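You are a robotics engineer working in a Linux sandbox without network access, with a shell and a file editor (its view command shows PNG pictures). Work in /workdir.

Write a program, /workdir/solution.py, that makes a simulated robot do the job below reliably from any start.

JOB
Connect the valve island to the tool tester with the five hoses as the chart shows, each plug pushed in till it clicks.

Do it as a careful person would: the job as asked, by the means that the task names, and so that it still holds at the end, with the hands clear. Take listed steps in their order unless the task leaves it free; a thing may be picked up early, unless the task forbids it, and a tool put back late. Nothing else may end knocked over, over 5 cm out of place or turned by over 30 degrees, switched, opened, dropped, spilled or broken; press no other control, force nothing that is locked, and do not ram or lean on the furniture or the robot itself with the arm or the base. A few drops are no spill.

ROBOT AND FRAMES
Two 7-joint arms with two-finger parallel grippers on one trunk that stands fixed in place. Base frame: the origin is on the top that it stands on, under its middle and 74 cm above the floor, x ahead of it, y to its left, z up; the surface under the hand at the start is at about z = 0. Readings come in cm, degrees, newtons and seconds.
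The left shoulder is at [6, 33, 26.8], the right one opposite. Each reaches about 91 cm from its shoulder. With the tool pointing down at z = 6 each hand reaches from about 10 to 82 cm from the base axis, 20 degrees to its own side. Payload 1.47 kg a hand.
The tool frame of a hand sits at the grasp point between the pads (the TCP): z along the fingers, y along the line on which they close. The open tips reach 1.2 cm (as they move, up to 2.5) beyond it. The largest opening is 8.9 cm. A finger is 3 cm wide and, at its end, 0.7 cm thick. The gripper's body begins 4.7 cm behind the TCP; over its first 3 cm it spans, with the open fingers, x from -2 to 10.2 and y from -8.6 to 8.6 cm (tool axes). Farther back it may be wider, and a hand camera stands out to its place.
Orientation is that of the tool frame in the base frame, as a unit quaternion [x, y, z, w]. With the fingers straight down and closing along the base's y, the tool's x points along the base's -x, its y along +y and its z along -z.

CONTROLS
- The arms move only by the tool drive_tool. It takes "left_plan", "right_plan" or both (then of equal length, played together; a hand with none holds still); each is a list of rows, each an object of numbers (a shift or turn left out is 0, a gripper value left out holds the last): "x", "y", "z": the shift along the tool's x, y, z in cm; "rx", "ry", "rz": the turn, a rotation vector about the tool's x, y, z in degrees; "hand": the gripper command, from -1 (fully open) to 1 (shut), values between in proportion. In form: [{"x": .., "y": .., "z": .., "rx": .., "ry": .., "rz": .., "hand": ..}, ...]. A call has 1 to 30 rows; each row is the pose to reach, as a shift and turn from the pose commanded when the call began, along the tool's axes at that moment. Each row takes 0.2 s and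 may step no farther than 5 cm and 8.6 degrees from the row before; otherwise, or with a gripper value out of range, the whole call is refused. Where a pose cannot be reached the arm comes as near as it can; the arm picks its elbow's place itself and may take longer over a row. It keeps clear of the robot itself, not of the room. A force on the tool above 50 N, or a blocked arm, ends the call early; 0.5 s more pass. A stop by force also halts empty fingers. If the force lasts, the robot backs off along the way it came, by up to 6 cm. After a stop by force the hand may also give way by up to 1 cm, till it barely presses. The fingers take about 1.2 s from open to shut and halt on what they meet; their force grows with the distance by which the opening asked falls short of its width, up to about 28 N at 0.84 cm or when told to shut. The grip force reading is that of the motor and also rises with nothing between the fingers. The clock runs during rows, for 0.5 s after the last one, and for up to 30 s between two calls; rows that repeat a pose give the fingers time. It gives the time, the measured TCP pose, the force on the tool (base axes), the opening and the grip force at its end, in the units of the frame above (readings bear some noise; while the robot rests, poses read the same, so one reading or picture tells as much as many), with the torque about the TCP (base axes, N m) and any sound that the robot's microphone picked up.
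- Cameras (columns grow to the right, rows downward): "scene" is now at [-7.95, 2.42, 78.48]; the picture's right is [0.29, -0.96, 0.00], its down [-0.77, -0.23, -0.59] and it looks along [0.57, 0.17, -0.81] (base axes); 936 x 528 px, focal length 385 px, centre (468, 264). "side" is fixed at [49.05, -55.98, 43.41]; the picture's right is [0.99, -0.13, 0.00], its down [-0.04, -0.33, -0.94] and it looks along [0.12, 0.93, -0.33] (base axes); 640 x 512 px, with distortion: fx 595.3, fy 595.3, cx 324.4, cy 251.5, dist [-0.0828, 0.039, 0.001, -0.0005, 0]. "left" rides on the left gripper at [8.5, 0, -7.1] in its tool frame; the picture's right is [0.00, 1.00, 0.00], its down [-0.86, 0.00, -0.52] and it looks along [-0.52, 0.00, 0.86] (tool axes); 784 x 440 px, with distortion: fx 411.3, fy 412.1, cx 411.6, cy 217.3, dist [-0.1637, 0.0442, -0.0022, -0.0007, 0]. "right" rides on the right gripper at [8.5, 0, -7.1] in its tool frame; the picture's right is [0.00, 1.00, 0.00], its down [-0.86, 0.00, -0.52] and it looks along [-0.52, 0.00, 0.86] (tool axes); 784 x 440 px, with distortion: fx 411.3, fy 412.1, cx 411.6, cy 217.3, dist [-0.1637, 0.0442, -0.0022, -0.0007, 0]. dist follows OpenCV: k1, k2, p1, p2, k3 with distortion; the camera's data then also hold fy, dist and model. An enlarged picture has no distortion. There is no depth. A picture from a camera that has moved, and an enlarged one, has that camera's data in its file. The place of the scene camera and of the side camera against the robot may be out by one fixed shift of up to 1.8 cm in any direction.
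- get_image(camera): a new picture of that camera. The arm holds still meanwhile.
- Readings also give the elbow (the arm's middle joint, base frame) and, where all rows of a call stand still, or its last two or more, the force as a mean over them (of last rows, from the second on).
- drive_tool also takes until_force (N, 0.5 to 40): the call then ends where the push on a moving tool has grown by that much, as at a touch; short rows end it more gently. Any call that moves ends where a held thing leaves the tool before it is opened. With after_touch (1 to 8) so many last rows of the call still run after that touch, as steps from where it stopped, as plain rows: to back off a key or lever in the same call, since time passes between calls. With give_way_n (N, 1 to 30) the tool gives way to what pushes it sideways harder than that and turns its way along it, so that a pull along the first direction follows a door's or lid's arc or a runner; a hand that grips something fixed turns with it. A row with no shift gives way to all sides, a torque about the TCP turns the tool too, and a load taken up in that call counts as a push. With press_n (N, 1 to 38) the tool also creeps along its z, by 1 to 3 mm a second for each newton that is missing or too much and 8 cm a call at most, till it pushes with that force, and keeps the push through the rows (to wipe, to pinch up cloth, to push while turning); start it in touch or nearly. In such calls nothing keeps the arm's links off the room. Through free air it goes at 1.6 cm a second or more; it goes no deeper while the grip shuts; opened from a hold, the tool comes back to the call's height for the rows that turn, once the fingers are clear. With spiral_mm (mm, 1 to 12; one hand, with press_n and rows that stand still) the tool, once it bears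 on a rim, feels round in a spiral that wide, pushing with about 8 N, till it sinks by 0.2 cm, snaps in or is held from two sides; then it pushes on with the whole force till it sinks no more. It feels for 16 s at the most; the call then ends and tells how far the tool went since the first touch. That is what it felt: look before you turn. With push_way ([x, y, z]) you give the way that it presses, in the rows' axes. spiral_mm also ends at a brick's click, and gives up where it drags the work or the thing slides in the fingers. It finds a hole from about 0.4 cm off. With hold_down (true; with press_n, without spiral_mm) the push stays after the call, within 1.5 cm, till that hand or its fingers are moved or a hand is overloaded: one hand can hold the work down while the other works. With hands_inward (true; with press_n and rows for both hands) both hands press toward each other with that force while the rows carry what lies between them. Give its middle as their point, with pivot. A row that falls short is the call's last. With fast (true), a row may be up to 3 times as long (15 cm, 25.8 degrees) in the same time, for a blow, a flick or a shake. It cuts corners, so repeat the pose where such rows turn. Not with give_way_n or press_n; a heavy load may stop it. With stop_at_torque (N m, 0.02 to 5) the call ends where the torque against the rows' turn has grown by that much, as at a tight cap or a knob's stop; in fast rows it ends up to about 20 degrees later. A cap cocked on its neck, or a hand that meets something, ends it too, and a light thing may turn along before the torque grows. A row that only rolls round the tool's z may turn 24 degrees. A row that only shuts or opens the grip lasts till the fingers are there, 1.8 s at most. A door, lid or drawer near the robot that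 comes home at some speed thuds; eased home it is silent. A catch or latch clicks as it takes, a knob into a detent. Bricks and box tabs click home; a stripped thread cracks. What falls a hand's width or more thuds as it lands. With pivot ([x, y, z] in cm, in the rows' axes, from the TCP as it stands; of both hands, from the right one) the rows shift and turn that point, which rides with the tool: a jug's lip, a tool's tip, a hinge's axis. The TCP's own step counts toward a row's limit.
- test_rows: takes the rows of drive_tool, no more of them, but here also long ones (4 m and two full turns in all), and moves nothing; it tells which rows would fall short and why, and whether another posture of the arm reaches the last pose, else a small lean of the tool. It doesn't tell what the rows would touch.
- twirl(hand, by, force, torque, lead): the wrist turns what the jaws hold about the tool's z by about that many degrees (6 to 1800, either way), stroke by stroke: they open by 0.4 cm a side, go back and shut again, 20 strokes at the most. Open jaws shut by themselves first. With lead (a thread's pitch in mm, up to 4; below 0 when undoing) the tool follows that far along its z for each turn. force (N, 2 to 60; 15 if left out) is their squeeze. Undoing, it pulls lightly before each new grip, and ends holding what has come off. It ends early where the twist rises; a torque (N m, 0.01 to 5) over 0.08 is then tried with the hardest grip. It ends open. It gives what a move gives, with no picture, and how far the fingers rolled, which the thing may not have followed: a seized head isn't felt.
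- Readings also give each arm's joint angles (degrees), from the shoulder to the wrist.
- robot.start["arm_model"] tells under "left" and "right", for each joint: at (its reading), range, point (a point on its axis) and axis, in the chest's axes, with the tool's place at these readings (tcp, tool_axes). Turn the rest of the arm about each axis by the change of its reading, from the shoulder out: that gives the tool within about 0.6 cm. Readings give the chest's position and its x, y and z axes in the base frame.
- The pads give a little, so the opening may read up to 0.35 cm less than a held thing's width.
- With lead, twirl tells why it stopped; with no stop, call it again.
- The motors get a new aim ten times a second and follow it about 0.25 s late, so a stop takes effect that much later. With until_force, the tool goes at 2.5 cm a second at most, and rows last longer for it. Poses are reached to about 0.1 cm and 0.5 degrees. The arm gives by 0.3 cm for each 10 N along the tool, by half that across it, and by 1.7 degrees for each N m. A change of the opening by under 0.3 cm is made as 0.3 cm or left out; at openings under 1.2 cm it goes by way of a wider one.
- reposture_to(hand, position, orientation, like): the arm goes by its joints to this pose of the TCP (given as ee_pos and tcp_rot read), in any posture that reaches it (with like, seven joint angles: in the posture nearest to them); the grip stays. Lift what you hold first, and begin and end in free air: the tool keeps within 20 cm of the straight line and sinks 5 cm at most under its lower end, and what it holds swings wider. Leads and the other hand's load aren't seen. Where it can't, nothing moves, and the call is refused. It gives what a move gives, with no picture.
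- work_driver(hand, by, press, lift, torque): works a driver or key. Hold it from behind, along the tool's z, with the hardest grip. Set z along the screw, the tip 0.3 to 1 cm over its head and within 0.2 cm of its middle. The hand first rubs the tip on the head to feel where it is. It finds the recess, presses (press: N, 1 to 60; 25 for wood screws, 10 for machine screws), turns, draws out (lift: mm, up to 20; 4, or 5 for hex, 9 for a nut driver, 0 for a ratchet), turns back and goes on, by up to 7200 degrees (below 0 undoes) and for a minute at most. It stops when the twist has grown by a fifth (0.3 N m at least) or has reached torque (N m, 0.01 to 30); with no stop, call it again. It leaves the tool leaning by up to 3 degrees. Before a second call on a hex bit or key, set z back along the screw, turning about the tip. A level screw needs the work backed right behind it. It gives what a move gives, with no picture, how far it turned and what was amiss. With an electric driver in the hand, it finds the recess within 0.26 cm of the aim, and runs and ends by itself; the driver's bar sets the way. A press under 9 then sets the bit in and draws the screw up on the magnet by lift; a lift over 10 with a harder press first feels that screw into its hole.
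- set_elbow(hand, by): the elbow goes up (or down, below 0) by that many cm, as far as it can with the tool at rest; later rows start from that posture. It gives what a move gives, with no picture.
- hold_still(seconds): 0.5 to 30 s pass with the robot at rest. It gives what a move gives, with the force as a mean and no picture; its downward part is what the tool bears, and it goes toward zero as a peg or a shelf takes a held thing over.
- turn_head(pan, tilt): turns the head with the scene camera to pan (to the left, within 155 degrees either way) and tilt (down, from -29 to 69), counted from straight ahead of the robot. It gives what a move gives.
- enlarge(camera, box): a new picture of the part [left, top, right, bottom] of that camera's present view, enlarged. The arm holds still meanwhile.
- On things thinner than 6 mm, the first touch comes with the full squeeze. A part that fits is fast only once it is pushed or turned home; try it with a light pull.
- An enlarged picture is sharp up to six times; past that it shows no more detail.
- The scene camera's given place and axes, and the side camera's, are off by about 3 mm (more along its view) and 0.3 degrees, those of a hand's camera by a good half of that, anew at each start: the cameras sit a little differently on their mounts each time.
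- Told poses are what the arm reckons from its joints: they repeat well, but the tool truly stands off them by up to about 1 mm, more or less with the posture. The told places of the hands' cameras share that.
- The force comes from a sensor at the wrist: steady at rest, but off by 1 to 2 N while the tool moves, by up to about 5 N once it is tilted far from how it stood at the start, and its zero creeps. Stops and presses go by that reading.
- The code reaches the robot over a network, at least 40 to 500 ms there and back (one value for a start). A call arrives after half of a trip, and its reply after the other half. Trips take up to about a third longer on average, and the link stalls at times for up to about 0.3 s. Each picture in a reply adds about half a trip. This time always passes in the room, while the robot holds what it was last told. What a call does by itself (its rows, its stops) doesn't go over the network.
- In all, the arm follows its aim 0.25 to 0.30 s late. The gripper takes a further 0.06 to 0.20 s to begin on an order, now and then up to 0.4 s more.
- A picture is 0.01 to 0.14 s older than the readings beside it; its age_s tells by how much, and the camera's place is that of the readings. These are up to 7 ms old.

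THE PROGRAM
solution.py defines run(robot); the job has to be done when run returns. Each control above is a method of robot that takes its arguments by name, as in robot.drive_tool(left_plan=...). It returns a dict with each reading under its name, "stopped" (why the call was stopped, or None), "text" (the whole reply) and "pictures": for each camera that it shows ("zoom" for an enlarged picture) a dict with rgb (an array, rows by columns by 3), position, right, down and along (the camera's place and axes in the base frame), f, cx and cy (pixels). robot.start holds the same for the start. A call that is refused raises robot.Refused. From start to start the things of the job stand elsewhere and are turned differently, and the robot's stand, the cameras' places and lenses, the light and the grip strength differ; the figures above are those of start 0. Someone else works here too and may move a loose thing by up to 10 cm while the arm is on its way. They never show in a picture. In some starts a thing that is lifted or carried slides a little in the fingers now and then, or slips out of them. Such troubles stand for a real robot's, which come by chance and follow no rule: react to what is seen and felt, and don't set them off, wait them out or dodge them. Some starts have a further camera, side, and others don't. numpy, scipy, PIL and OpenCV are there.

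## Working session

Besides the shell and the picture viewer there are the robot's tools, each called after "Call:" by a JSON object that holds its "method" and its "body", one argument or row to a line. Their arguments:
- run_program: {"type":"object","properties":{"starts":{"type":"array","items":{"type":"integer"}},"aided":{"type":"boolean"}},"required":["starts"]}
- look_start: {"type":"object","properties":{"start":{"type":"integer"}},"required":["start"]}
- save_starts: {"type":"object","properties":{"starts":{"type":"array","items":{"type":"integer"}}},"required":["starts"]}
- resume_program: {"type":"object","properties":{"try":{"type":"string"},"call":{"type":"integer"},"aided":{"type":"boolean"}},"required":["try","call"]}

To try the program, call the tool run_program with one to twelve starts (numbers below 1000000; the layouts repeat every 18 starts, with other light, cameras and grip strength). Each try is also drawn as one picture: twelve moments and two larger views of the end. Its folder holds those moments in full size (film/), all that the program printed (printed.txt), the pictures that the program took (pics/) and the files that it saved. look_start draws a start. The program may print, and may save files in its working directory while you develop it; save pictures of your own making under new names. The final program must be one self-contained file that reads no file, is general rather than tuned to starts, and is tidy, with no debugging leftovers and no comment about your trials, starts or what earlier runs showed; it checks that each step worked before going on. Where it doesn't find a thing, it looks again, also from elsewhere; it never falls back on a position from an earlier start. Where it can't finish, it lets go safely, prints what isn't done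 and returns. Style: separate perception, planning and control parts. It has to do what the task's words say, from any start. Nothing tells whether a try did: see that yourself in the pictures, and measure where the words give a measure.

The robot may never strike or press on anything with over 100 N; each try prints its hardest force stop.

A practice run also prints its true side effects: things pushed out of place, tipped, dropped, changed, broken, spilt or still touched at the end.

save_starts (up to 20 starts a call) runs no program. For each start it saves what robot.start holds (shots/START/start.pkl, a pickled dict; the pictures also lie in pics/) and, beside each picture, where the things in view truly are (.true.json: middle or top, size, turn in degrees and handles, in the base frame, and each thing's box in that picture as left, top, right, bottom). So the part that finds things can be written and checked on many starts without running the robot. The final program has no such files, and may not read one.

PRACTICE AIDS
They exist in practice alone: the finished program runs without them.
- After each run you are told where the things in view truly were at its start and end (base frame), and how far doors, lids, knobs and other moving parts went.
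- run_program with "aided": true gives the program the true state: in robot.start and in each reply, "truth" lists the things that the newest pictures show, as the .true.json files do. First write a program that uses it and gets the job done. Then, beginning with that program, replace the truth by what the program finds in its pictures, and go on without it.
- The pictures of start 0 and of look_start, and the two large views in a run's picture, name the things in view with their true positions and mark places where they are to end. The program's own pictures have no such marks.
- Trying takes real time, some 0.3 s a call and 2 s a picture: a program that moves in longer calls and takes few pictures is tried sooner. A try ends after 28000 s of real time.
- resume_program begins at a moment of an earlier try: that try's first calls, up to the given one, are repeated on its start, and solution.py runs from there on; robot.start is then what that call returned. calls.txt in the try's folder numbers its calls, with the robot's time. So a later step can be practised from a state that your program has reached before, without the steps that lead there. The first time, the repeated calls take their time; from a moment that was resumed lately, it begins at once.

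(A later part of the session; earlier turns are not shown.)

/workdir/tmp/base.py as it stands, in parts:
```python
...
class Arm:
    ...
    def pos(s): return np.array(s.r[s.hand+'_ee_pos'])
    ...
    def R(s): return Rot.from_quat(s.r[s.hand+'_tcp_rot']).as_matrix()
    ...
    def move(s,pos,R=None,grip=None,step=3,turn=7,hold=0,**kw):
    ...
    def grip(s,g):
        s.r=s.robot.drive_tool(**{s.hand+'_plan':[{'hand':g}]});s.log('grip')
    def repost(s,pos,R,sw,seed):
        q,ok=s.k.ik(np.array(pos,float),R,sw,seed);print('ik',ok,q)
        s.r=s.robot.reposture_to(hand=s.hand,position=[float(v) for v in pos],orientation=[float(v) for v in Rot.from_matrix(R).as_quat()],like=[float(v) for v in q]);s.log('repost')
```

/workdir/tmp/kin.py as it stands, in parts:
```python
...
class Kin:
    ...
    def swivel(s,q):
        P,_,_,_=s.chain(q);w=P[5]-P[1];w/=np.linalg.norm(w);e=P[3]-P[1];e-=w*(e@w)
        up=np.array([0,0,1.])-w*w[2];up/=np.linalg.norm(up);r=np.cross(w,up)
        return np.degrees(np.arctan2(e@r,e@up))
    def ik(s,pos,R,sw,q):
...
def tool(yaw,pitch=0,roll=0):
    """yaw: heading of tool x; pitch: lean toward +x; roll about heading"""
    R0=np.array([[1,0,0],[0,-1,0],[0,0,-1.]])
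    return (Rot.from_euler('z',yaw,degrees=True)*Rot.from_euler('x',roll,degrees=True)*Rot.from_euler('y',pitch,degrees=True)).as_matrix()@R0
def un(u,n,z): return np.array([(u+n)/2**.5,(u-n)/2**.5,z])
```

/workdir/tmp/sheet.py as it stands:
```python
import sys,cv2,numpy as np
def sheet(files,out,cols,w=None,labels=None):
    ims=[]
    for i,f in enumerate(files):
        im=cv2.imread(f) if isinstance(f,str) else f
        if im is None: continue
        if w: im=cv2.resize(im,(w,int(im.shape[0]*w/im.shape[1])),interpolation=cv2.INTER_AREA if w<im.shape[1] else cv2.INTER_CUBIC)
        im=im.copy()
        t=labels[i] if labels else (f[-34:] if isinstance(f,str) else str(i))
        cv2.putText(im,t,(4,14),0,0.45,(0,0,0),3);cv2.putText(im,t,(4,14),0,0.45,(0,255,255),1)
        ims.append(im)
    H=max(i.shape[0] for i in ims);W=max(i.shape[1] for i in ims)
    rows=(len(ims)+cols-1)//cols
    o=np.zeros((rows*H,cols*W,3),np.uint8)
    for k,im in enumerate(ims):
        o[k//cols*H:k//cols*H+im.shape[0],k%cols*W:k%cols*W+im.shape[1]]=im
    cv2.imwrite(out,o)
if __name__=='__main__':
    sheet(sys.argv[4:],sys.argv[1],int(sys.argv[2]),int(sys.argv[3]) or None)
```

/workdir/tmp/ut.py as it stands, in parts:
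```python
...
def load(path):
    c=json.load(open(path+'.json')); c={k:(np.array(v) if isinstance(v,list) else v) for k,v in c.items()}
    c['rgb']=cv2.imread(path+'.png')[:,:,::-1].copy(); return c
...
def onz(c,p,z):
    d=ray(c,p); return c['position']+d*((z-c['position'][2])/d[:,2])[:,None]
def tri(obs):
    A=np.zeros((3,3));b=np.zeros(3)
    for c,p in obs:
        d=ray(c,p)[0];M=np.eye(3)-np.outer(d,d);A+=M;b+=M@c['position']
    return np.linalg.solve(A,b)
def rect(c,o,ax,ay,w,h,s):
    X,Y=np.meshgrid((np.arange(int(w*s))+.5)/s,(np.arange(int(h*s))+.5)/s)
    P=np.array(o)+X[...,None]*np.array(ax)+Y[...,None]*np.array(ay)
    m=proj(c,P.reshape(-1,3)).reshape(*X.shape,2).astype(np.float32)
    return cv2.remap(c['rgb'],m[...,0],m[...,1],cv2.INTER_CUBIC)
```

View /workdir/tmp/a.jpg

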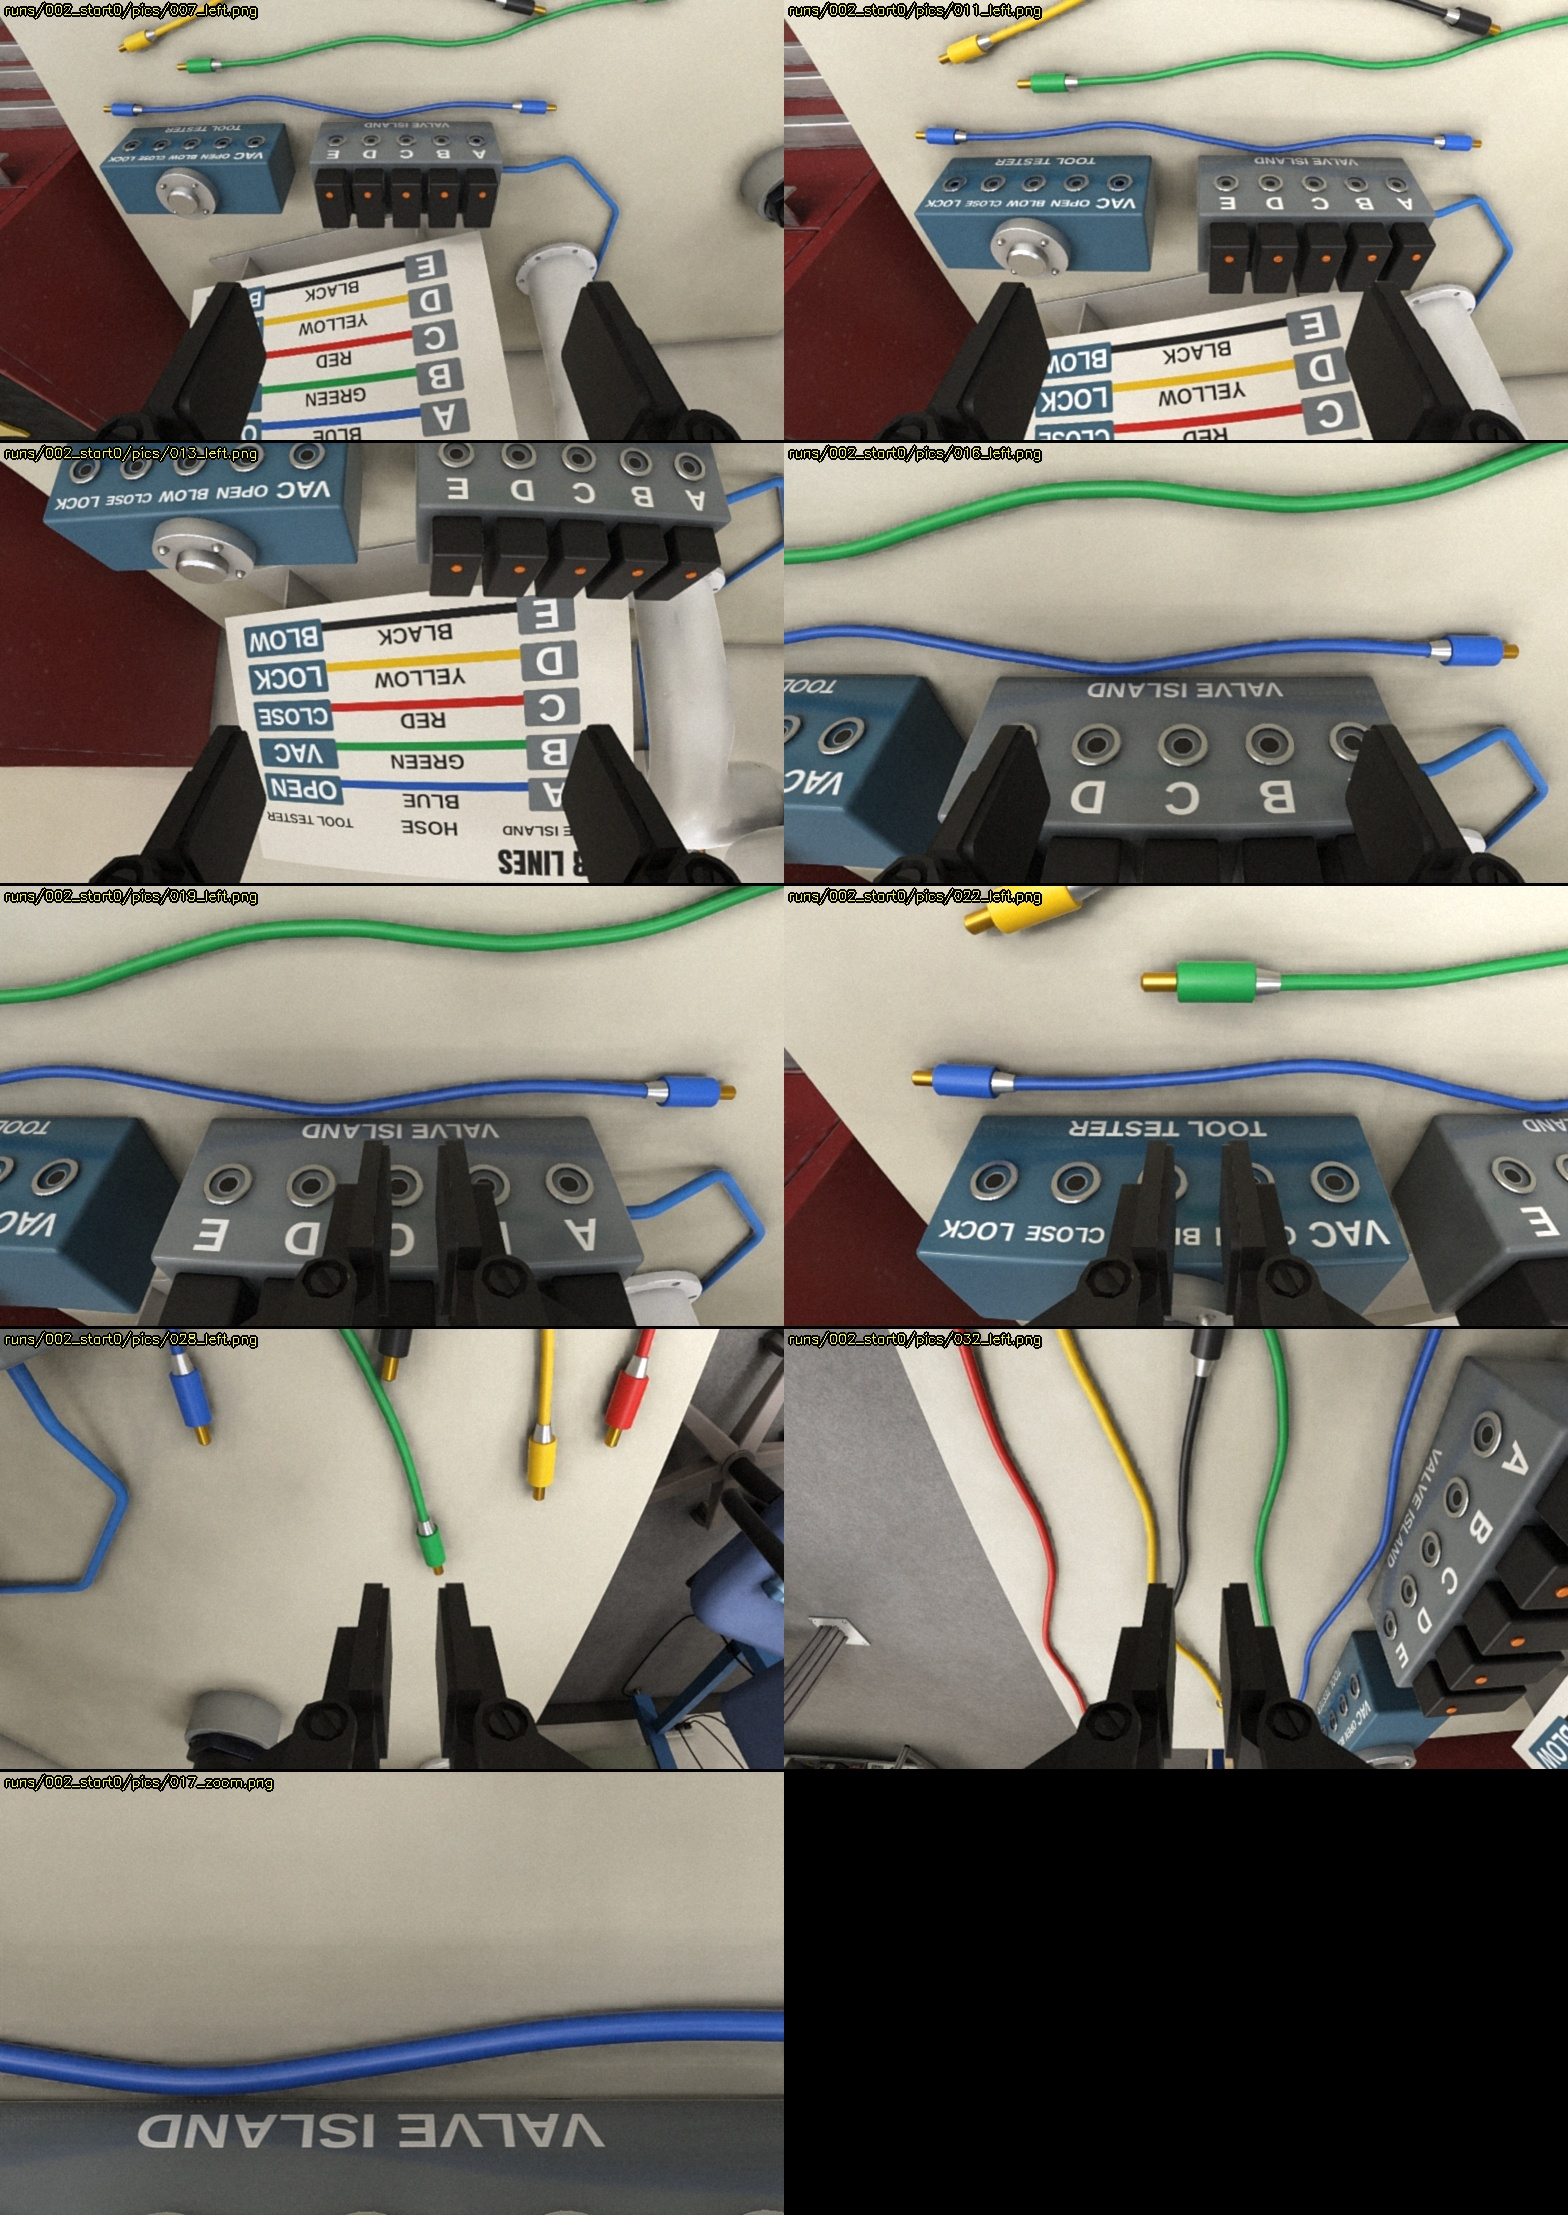

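```bash
cd /workdir; python3 - <<'E'
import sys;sys.path.insert(0,'tmp')
from ut import *;from kin import un;from sheet import sheet
np.set_printoptions(precision=2,suppress=True,linewidth=200)
def UN(p): return np.array([(p[0]+p[1])/2**.5,(p[0]-p[1])/2**.5,p[2]])
d='runs/002_start0/pics/'
c7,c11,c13,c16,c19,c22=[load(d+f'{i:03d}_left') for i in(7,11,13,16,19,22)]
print(open(d+'017_zoom.json').read(),cv2.imread(d+'017_zoom.png').shape)
print('A',UN(tri([(c7,(477,140)),(c11,(1399-784,185)),(c19,(568,1183-886))])))
print('E',UN(tri([(c7,(336,141)),(c11,(1226-784,184)),(c19,(228,1184-886))])))
print('VAC',UN(tri([(c7,(255,142)),(c11,(1120-784,184)),(c22,(1334-784,1181-886))])))
print('LOCK',UN(tri([(c7,(131,145)),(c11,(955-784,184)),(c22,(994-784,1181-886))])))
print('isl bottom',[UN(p) for p in onz(c19,[(212,1118-886),(588,1118-886)],0)],[UN(p) for p in onz(c22,[(984-784,1116-886),(1357-784,1115-886)],0)])
print('green plug',[UN(p) for p in onz(c22,[(1141-784,982-886),(1178-784,982-886),(1256-784,982-886),(1281-784,982-886),(1220-784,963-886),(1220-784,1002-886)],.7)])
U=un(1,0,0);N=un(0,1,0);Z=np.array([0,0,1.])
ims=[rect(c,un(40,5.2,12),U,-Z,44,13,36)[:,:,::-1] for c in (c11,c16,c22)]
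ims.append(rect(c22,un(62,15,.7),U,N*-1,22,6,72)[:,:,::-1])
sheet(ims,'tmp/a.jpg',1)
E
```

```text
{"position": [50.16, 20.43, 14.13], "right": [-0.7065, -0.7077, 0.0041], "down": [-0.5145, 0.5175, 0.6837], "along": [-0.486, 0.481, -0.7297], "f": 970.8, "cx": 395.6, "cy": 288.5, "age_s": 0.037} (443, 784, 3)
A [43.18  7.    4.31]
E [57.64  6.81  4.16]
VAC [66.23  6.89  4.19]
LOCK [80.48  7.15  4.44]
isl bottom [array([59.88,  6.62,  0.  ]), array([40.88,  6.57,  0.  ])] [array([82.85,  6.58,  0.  ]), array([63.96,  6.7 ,  0.  ])]
green plug [array([74.  , 14.07,  0.7 ]), array([72.67, 14.06,  0.7 ]), array([69.88, 14.08,  0.7 ]), array([68.97, 14.1 ,  0.7 ]), array([71.19, 14.79,  0.7 ]), array([71.14, 13.26,  0.7 ])]
```

View /workdir/tmp/a.jpg

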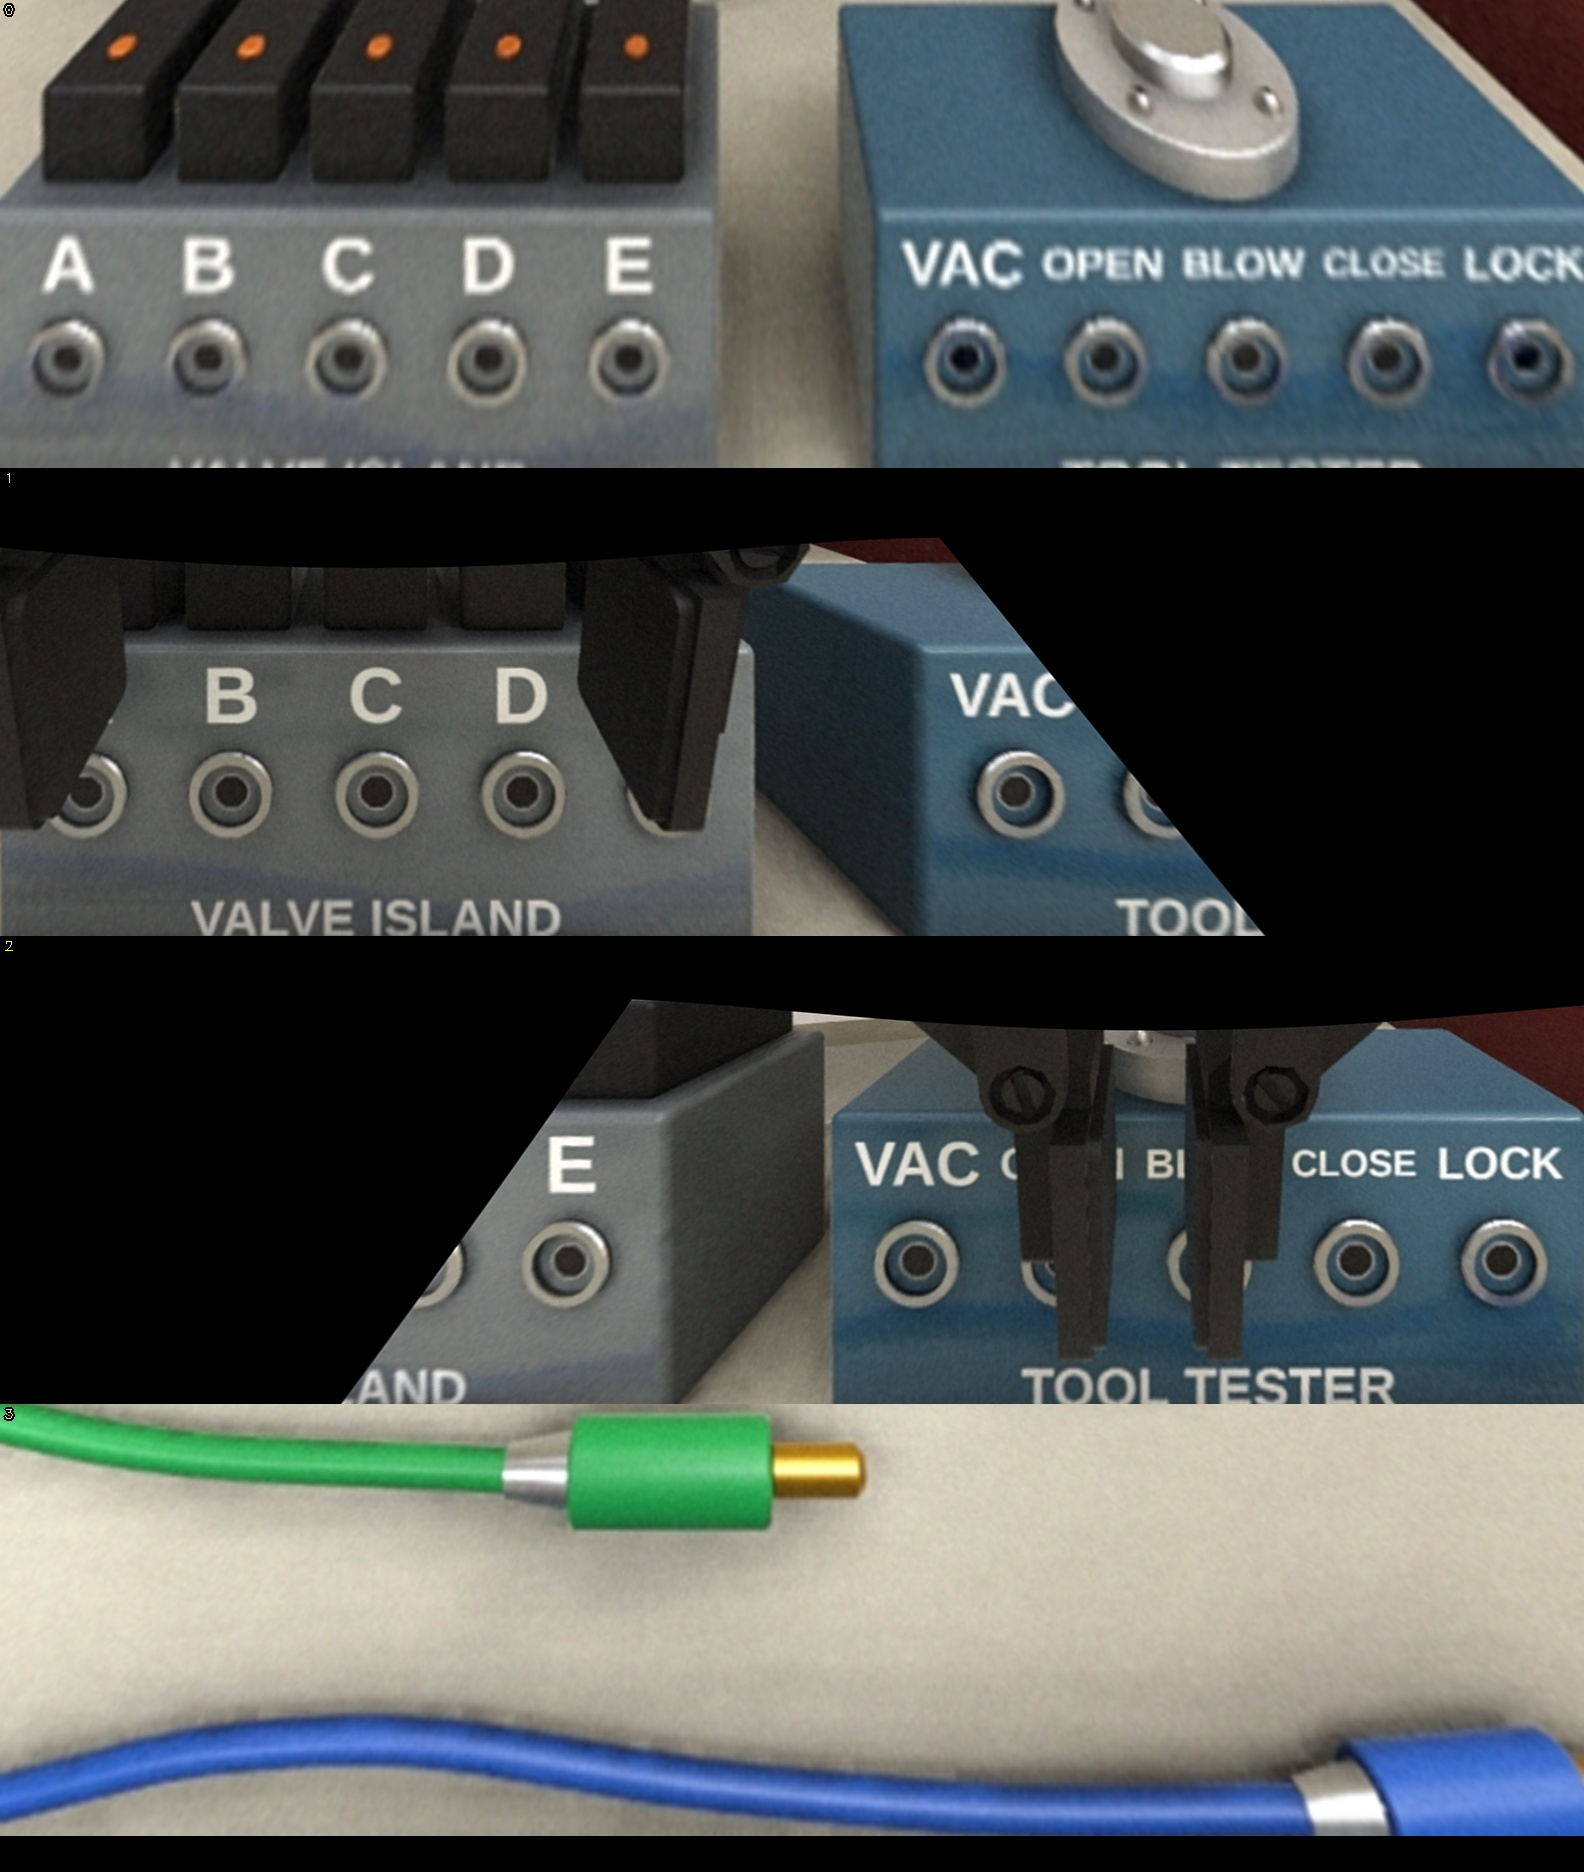

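```bash
cd /workdir; cat > tmp/e2.py <<'E'
def hand(w): return 1-2*w/8.9
def run(robot):
    L=Arm(robot,'left');R=Arm(robot,'right')
    R.move([35,-25,35])
    L.move([*L.pos[:2],42]);L.move(un(48,18,42))
    L.repost(un(50,20,35),tool(-45,12),50,[80,40,-80,110,30,80,-50])
    R.repost(un(25,16,14),tool(225,40),0,R.q)
    ph=8
    def look():
        robot.get_image(camera='left')
    def obs():
        robot.get_image(camera='side');robot.get_image(camera='right')
    def pick(c,yaw):
        Rt=tool(yaw,ph);d=np.array([np.cos(np.radians(yaw)),np.sin(np.radians(yaw)),0])
        end=np.array([c[0],c[1],0])+d*(3.4-2.45)
        p=end-2.5*Rt[:,2]
        L.move(p+[0,0,12],Rt,grip=hand(2.6));L.move(p+[0,0,2.5],Rt);look()
        L.move(p+[0,0,-.3],Rt,step=.2,until_force=4)
        print('touch z',L.pos-p)
        L.move(L.pos+[0,0,.2],Rt)
        L.grip(1);look()
        L.move(L.pos+[0,0,4.],Rt);look()
        return Rt.T@(np.array([c[0],c[1],.72])-d*2.45-(L.pos-[0,0,4.]))
    def insert(tip,port):
        Rt=tool(-45,ph);N=un(0,1,0)
        L.move(L.pos+[0,0,5]);L.move(port+N*4+[0,0,5]-Rt@tip,Rt,step=2,turn=5);look();obs()
        L.move(port+N*1.-Rt@tip,Rt,step=1);L.move(port+N*1.-Rt@tip,Rt);look()
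        for k in np.arange(0.2,-2.0,-.2):
            L.move(port+N*k-Rt@tip,Rt,step=.1,hold=2);f=np.array(L.r['left_wrist_force'])
            print('k',round(k,2),'tip',(L.pos+L.R@tip-port)@np.array([un(1,0,0),N,[0,0,1]]).T,'F',f@un(1,0,0),f@N,f[2],[l for l in L.r['text'].split('\n') if 'ound' in l or 'lick' in l])
            if abs(f@N)>25:break
        print(L.r['text']);look()
        L.move(L.pos+N*.1);L.grip(hand(2.4));look();L.move(L.pos+[0,0,8]);look();obs()
    L.move(un(60,18,20),tool(225,ph))
    tip=pick([60.5,40.8],225);print(tip)
    insert(tip,un(66.2,6.65,4.25))
    L.move(un(45,20,25),tool(-45,0));look()
    t=[t for t in robot.get_image(camera='scene')['truth'] if t['name']=='green hose plug'] if 'truth' in robot.start else []
    print(t)
E
cat tmp/kin.py tmp/base.py tmp/e2.py > solution.py
```

```text
(no output)
```

Call:
{"method": "run_program", "body": {
  "starts": [0],
  "aided": true
}}

```text
start 0: the program ran to its end; ended at 64 s after 43 calls; force stops 1, the hardest at 50 N; side effects: none; picture: runs/003_start0/film.png
truly, at the start (base frame, cm): blue hose middle [48.4, 36.0, 0.4]; blue hose plug middle [32.3, 19.8, 0.7], turned 134.0 degrees; blue hose plug middle [65.0, 51.7, 0.7], turned 130.0 degrees; green hose middle [46.1, 23.0, 0.4]; green hose plug middle [33.9, 3.7, 0.7], turned 148.0 degrees; green hose plug middle [60.5, 40.8, 0.7], turned 135.0 degrees; red hose middle [64.4, 19.7, 0.4]; red hose plug middle [47.7, 4.1, 0.7], turned 133.0 degrees; red hose plug middle [81.3, 35.1, 0.7], turned 133.0 degrees; yellow hose middle [55.3, 23.1, 0.5]; yellow hose plug middle [42.5, 4.1, 0.7], turned 143.0 degrees; yellow hose plug middle [66.7, 42.8, 0.7], turned 151.0 degrees; black hose middle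 [60.4, 28.0, 0.4]; black hose plug middle [41.9, 14.6, 0.7], turned -55.0 degrees; black hose plug middle [77.8, 42.6, 0.7], turned -47.0 degrees; air line chart middle [30.6, 54.4, 16.8], turned 62.0 degrees
truly, at the end (base frame, cm): blue hose middle [48.4, 36.0, 0.4]; blue hose plug middle [32.3, 19.8, 0.7], turned 134.0 degrees; blue hose plug middle [65.0, 51.7, 0.7], turned 130.0 degrees; green hose middle [51.7, 22.6, 1.5]; green hose plug middle [36.3, 7.2, 0.7], turned -58.0 degrees; green hose plug middle [52.7, 40.9, 4.1], turned -93.0 degrees; red hose middle [64.4, 19.7, 0.4]; red hose plug middle [47.7, 4.1, 0.7], turned 133.0 degrees; red hose plug middle [81.3, 35.1, 0.7], turned 133.0 degrees; yellow hose middle [55.3, 23.1, 0.5]; yellow hose plug middle [42.5, 4.1, 0.7], turned 143.0 degrees; yellow hose plug middle [66.7, 42.9, 0.7], turned 151.0 degrees; black hose middle [60.9, 27.5, 0.4]; black hose plug middle [44.8, 11.6, 0.7], turned 136.0 degrees; black hose plug middle [77.8, 42.6, 0.7], turned -46.0 degrees; air line chart middle [30.6, 54.4, 16.8], turned 62.0 degrees
7407986 -3.2 []
move left t 51.7 p [53.67 40.03  6.44] q [ 55.3  43.2 -67.4 118.2  41.3  55.6 -79.7] sw 39 F [11.4, -6.2, -4.6] w 1.44 27.5 None [] []
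k -1.0 tip [ 0.01 -0.75 -0.02] F 3.6769552621700474 12.445079348883237 -4.6 []
move left t 53.8 p [53.58 40.08  6.51] q [ 55.5  42.6 -67.5 118.8  41.4  55.  -80.2] sw 39 F [16.6, -8.3, -6.9] w 1.44 27.4 None [] []
k -1.2 tip [ 0.01 -0.83  0.02] F 5.868986283848344 17.606958851545034 -6.9 []
move left t 56.0 p [53.56 40.09  6.56] q [ 55.5  42.7 -67.5 118.6  41.   55.2 -80. ] sw 39 F [24.1, -12.5, -7.2] w 1.44 27.9 None [] []
k -1.4 tip [ 0.01 -0.87  0.09] F 8.202438661763951 25.880108191427638 -7.2 []
time: 56.0
left_ee_pos: [53.56, 40.09, 6.56]
left_tcp_rot: [0.92, -0.385, -0.06, -0.028]
left_wrist_force: [24.1, -12.5, -7.2]
left_mean force: [23.93, -12.47, -7.38]
left_torque: [-0.4, -0.53, -0.21]
left_width: 1.44
left_finger_force: 27.9
left_joint angles: [55.5, 42.7, -67.5, 118.6, 41.0, 55.2, -80.0]
left_elbow: [22.11, 18.21, 47.02]
right_ee_pos: [28.97, 6.37, 14.03]
right_tcp_rot: [-0.359, 0.869, 0.13, 0.316]
right_wrist_force: [0.1, -0.6, -0.3]
right_mean force: [0.01, -0.59, -0.33]
right_torque: [0.09, -0.01, 0.06]
right_width: 8.88
right_finger_force: 0.1
right_joint angles: [49.8, -4.5, 3.6, 145.9, -101.2, 5.3, -72.2]
right_elbow: [7.6, -30.61, 56.4]
left joints allow a turn about the tool's z of: [120.0, -210.0]
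chest position: [-0.02, -0.0, 26.8]
chest axes: [[1.0, 0.0, -0.0001], [0.0, 1.0, -0.0001], [0.0001, 0.0001, 1.0]]
head pan, tilt: [16.7, 53.7]
move left t 57.0 p [53.56 40.1   6.56] q [ 55.4  42.7 -67.4 118.5  40.9  55.4 -79.9] sw 39 F [21.8, -12.1, -6.7] w 1.44 27.6 None [] []
grip left t 58.5 p [53.57 40.1   6.56] q [ 55.3  42.6 -67.3 118.5  40.7  55.3 -79.8] sw 39 F [0.5, 0.2, -0.1] w 2.41 0.1 None [] []
move left t 59.9 p [52.78 40.56  9.8 ] q [ 58.4  40.1 -72.3 118.   35.9  59.7 -77.5] sw 39 F [0.4, -0.2, -0.1] w 2.41 0.2 stopped in row 3 (left hand): the force on the tool passed its limit at 50 N (the readings are from after the stop); the commanded pose is now the measured one [] []
move left t 63.1 p [46.11 17.7  24.96] q [ 114.5   38.  -109.5  120.    36.4   77.7  -53.5] sw 43 F [0.3, 0.0, -0.6] w 2.41 0.0 None [] []
[{'name': 'green hose plug', 'centre': [36.3, 7.2, 0.7], 'size': [1.4, 1.4, 4.9], 'yaw': -58.0, 'tilt': 90, 'foot_top_z': [-0.1, 1.6]}, {'name': 'green hose plug', 'centre': [52.7, 40.9, 4.1], 'size': [1.4, 1.4, 4.9], 'yaw': -93.0, 'tilt': 92, 'foot_top_z': [3.3, 5.0]}]
```

```bash
cd /workdir; cut -c1-260 runs/003_start0/printed.txt | sed -n 1,50p | sed 's/q \[[^]]*\]//'; ls runs/003_start0/pics/*.png; python3 tmp/sheet.py tmp/a.jpg 3 640 $(ls runs/003_start0/pics/*.png | grep -v /000)
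```

```text
move right t 2.6 p [ 34.97 -25.01  35.01]  sw 11 F [-0.1, 0.0, -0.2] w 8.88 0.0 None [] []
move left t 4.1 p [41.06 49.11 41.99]  sw 11 F [0.3, 0.1, -0.2] w 8.88 0.0 None [] []
move left t 6.9 p [46.75 21.17 42.03]  sw 37 F [0.1, -0.2, 0.1] w 8.88 0.0 None [] []
ik True [ 87.53  37.82 -98.41  89.06  27.7  102.9  -55.18]
repost left t 12.7 p [49.52 21.22 34.96]  sw 46 F [0.1, 0.1, -0.3] w 8.88 0.0 None [] []
ik True [  53.27   -4.36   -0.03  145.8  -102.31    5.42  -71.3 ]
repost right t 15.4 p [29.01  6.36 14.06]  sw -0 F [-0.2, -0.3, -0.1] w 8.88 0.0 None [] []
move left t 18.8 p [55.13 29.73 20.09]  sw 13 F [0.1, 0.3, 0.2] w 8.88 0.0 None [] []
move left t 20.4 p [59.74 39.88 14.44]  sw 24 F [0.1, 0.2, 0.0] w 2.55 0.1 None [] []
move left t 21.9 p [59.5  39.94  4.98]  sw 27 F [-0.3, 0.3, -0.1] w 2.55 0.1 None [] []
move left t 25.6 p [59.6  39.87  2.74]  sw 25 F [0.1, -0.1, 0.2] w 2.55 0.1 stopped in row 14 (left hand): the force on the tool changed by as much as was asked; the commanded pose now lies on the row's line,
touch z [ 0.02 -0.01  0.26]
move left t 26.4 p [59.59 39.87  2.92]  sw 24 F [0.0, 0.0, -0.3] w 2.55 0.1 None [] []
grip left t 27.9 p [59.58 39.86  2.91]  sw 24 F [0.0, -0.2, -0.1] w 1.44 27.9 None [] []
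move left t 29.1 p [59.61 39.84  6.91]  sw 23 F [0.0, -0.1, -0.6] w 1.44 28.0 None [] []
[-3.42  0.05  2.69]
move left t 30.4 p [59.61 39.82 11.89]  sw 22 F [-0.1, -0.2, -0.5] w 1.44 28.3 None [] []
move left t 34.8 p [57.13 36.66 11.51]  sw 40 F [0.4, 0.3, -0.5] w 1.44 28.4 None [] []
move left t 37.5 p [54.86 38.77  6.35]  sw 40 F [0.4, 0.1, -0.2] w 1.44 27.7 None [] []
move left t 38.4 p [54.85 38.79  6.46]  sw 40 F [0.1, 0.2, -0.1] w 1.44 28.0 None [] []
move left t 41.2 p [54.33 39.36  6.43]  sw 39 F [-0.1, 0.2, -0.3] w 1.44 27.6 None [] []
k 0.2 tip [ 0.03  0.18 -0.01] F 0.07071067811865475 -0.21213203435596426 -0.3 []
move left t 42.6 p [54.27 39.53  6.49]  sw 39 F [0.0, -0.1, -0.3] w 1.44 28.2 None [] []
k 0.0 tip [0.08 0.01 0.05] F -0.07071067811865475 0.07071067811865475 -0.3 []
move left t 44.3 p [54.12 39.57  6.46]  sw 39 F [2.2, 0.4, -1.5] w 1.44 28.6 None [] []
k -0.2 tip [-0.01 -0.1  -0.01] F 1.8384776310850235 1.2727922061357857 -1.5 []
move left t 46.0 p [54.04 39.65  6.43]  sw 39 F [4.0, -0.8, -2.0] w 1.44 28.5 None [] []
k -0.4 tip [ 0.03 -0.23 -0.02] F 2.262741699796952 3.3941125496954276 -2.0 []
move left t 47.8 p [53.93 39.77  6.44]  sw 40 F [7.9, -2.4, -4.0] w 1.44 28.0 None [] []
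k -0.6 tip [ 0.01 -0.39 -0.01] F 3.8890872965260113 7.283199846221439 -4.0 []
move left t 49.9 p [53.72 39.99  6.43]  sw 40 F [8.0, -3.3, -3.2] w 1.44 28.6 None [] []
k -0.8 tip [ 0.01 -0.69 -0.02] F 3.323401871576773 7.990306627407986 -3.2 []
move left t 51.7 p [53.67 40.03  6.44]  sw 39 F [11.4, -6.2, -4.6] w 1.44 27.5 None [] []
k -1.0 tip [ 0.01 -0.75 -0.02] F 3.6769552621700474 12.445079348883237 -4.6 []
move left t 53.8 p [53.58 40.08  6.51]  sw 39 F [16.6, -8.3, -6.9] w 1.44 27.4 None [] []
k -1.2 tip [ 0.01 -0.83  0.02] F 5.868986283848344 17.606958851545034 -6.9 []
move left t 56.0 p [53.56 40.09  6.56]  sw 39 F [24.1, -12.5, -7.2] w 1.44 27.9 None [] []
k -1.4 tip [ 0.01 -0.87  0.09] F 8.202438661763951 25.880108191427638 -7.2 []
time: 56.0
left_ee_pos: [53.56, 40.09, 6.56]
left_tcp_rot: [0.92, -0.385, -0.06, -0.028]
left_wrist_force: [24.1, -12.5, -7.2]
left_mean force: [23.93, -12.47, -7.38]
left_torque: [-0.4, -0.53, -0.21]
left_width: 1.44
left_finger_force: 27.9
left_joint angles: [55.5, 42.7, -67.5, 118.6, 41.0, 55.2, -80.0]
left_elbow: [22.11, 18.21, 47.02]
right_ee_pos: [28.97, 6.37, 14.03]
right_tcp_rot: [-0.359, 0.869, 0.13, 0.316]
runs/003_start0/pics/000_left.png
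runs/003_start0/pics/000_right.png
runs/003_start0/pics/000_scene.png
runs/003_start0/pics/000_side.png
runs/003_start0/pics/012_left.png
runs/003_start0/pics/017_left.png
runs/003_start0/pics/019_left.png
runs/003_start0/pics/023_left.png
runs/003_start0/pics/024_side.png
runs/003_start0/pics/025_right.png
runs/003_start0/pics/028_left.png
runs/003_start0/pics/041_left.png
runs/003_start0/pics/044_left.png
runs/003_start0/pics/047_left.png
runs/003_start0/pics/048_side.png
runs/003_start0/pics/049_right.png
runs/003_start0/pics/051_left.png
runs/003_start0/pics/052_scene.png
```

View /workdir/tmp/a.jpg

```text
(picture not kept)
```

```bash
cd /workdir; python3 - <<'E'
import sys;sys.path.insert(0,'tmp')
from sheet import *
d='runs/003_start0/pics/'
ims=[cv2.imread(d+f'{i:03d}_left.png')[y:y+200,310:510] for i,y in((17,220),(28,220),(41,220),(44,220),(47,120))]
ims.append(cv2.imread(d+'049_right.png')[230:330,430:530])
sheet(ims,'tmp/a.jpg',3,520)
E
cat runs/003_start0/calls.txt | sed -n 14,26p; grep -n "stopped in" runs/003_start0/printed.txt | cut -c150-500
```

```text
14 29.1 s drive_tool
15 29.2 s get_image
16 30.4 s drive_tool
17 34.8 s drive_tool
18 35.1 s get_image
19 35.4 s get_image
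20 35.6 s get_image
21 37.5 s drive_tool
22 38.4 s drive_tool
23 38.5 s get_image
24 41.2 s drive_tool
25 42.6 s drive_tool
26 44.3 s drive_tool
(left hand): the force on the tool changed by as much as was asked; the commanded pose now lies on the row's line, as far along as the tool got [] []
and): the force on the tool passed its limit at 50 N (the readings are from after the stop); the commanded pose is now the measured one [] []
```

View /workdir/tmp/a.jpg

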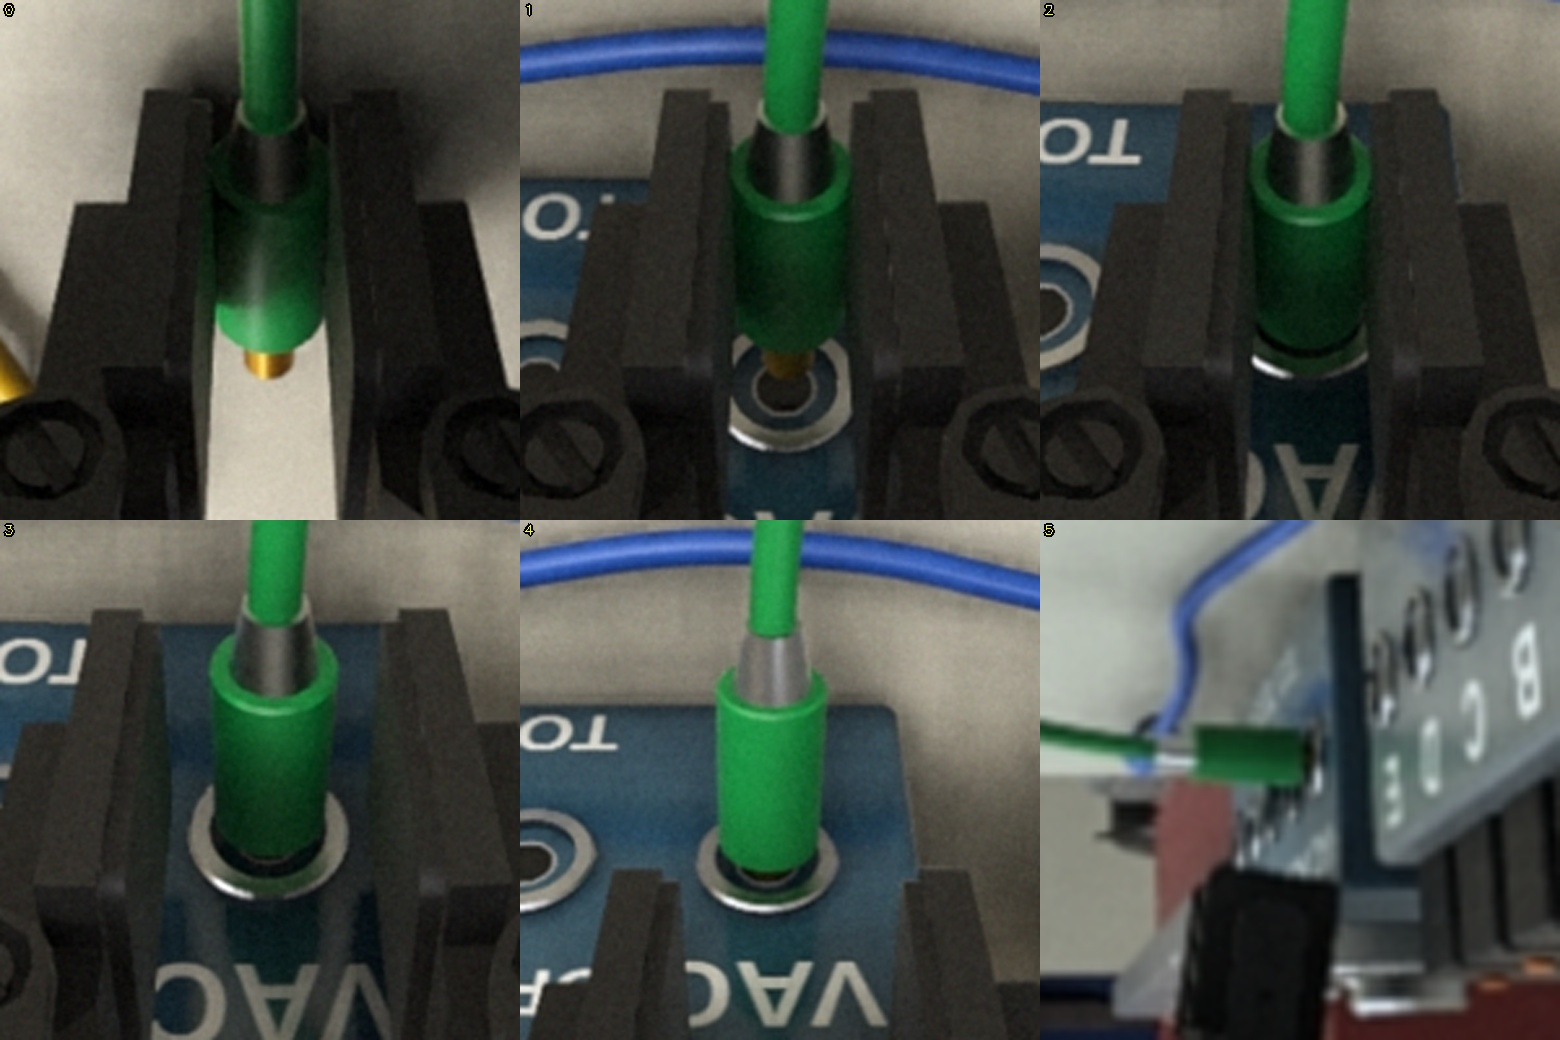

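```bash
cd /workdir; cat > tmp/base.py <<'E'
import time
np.set_printoptions(precision=2,suppress=True,linewidth=200)
U=un(1,0,0);N=un(0,1,0);Z=np.array([0,0,1.]);B=np.array([U,N,Z])
def hand(w): return 1-2*w/8.9
class Arm:
    def __init__(s,robot,hand):
        s.robot=robot;s.hand=hand;s.r=robot.start
        s.k=Kin(robot.start['arm_model'][hand],np.array([0,0,26.8])) if 'arm_model' in robot.start else None
        s.cp=s.pos;s.cR=s.R
    @property
    def pos(s): return np.array(s.r[s.hand+'_ee_pos'])
    @property
    def R(s): return Rot.from_quat(s.r[s.hand+'_tcp_rot']).as_matrix()
    @property
    def q(s): return np.array(s.r[s.hand+'_joint angles'])
    @property
    def F(s): return np.array(s.r.get(s.hand+'_mean force',s.r[s.hand+'_wrist_force']))
    def log(s,t=''):
        r=s.r;h=s.hand
        std=('time','chest','head','left_','right_','left joints','right joints')
        print(t,h[0],r['time'],'p',B@s.pos,'e',B@(s.pos-s.cp),'sw %.0f'%(s.k.swivel(s.q) if s.k else 0),'F',B@s.F,'T',B@r[h+'_torque'],'w',r[h+'_width'],r[h+'_finger_force'],[l for l in r['text'].split('\n') if not l.startswith(std)],flush=True)
    def move(s,pos,R=None,grip=None,step=3,turn=7,hold=0,**kw):
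        R=s.cR if R is None else R
        while True:
            d=s.cR.T@(np.array(pos)-s.cp);w=Rot.from_matrix(s.cR.T@R).as_rotvec(degrees=True)
            n=int(max(1,np.ceil(np.linalg.norm(d)/step),np.ceil(np.linalg.norm(w)/turn)))
            m=min(n+hold,30)
            rows=[dict(zip(('x','y','z','rx','ry','rz'),map(float,np.r_[d,w]*min(i,n)/n))) for i in range(1,m+1)]
            if grip is not None:
                for r in rows:r['hand']=grip
            s.r=s.robot.drive_tool(**{s.hand+'_plan':rows},**kw)
            f=min(m,n)/n;s.cp=s.cp+s.cR@d*f;s.cR=s.cR@Rot.from_rotvec(w*f,degrees=True).as_matrix()
            s.log('move')
            if s.r['stopped'] or 'press_n' in kw or 'give_way_n' in kw: s.cp=s.pos
            if n<=30 or s.r['stopped']:return s.r
    def grip(s,g):
        s.r=s.robot.drive_tool(**{s.hand+'_plan':[{'hand':g}]});s.log('grip')
    def repost(s,pos,R,sw,seed):
        q,ok=s.k.ik(np.array(pos,float),R,sw,seed);print('ik',ok,q)
        s.r=s.robot.reposture_to(hand=s.hand,position=[float(v) for v in pos],orientation=[float(v) for v in Rot.from_matrix(R).as_quat()],like=[float(v) for v in q]);s.cp=np.array(pos,float);s.cR=R;s.log('repost')
E
cat > tmp/e3.py <<'E'
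def run(robot):
    L=Arm(robot,'left');print([k for k in robot.start])
    L.move(L.cp-N*.9,hold=3);F0=L.F
    for k in range(26):
        f=L.F-F0;lat=f-N*(f@N)
        L.move(L.cp-N*.1+lat*.015,hold=3)
        if f@N>32:break
    print(L.r['text'])
    robot.get_image(camera='left')
    for k in range(9): L.move(L.cp+N*.1,hold=3)
    print([t for t in robot.get_image(camera='left')['truth'] if t['name']=='green hose plug'])
E
cat tmp/kin.py tmp/base.py tmp/e3.py > solution.py
```

```text
(no output)
```

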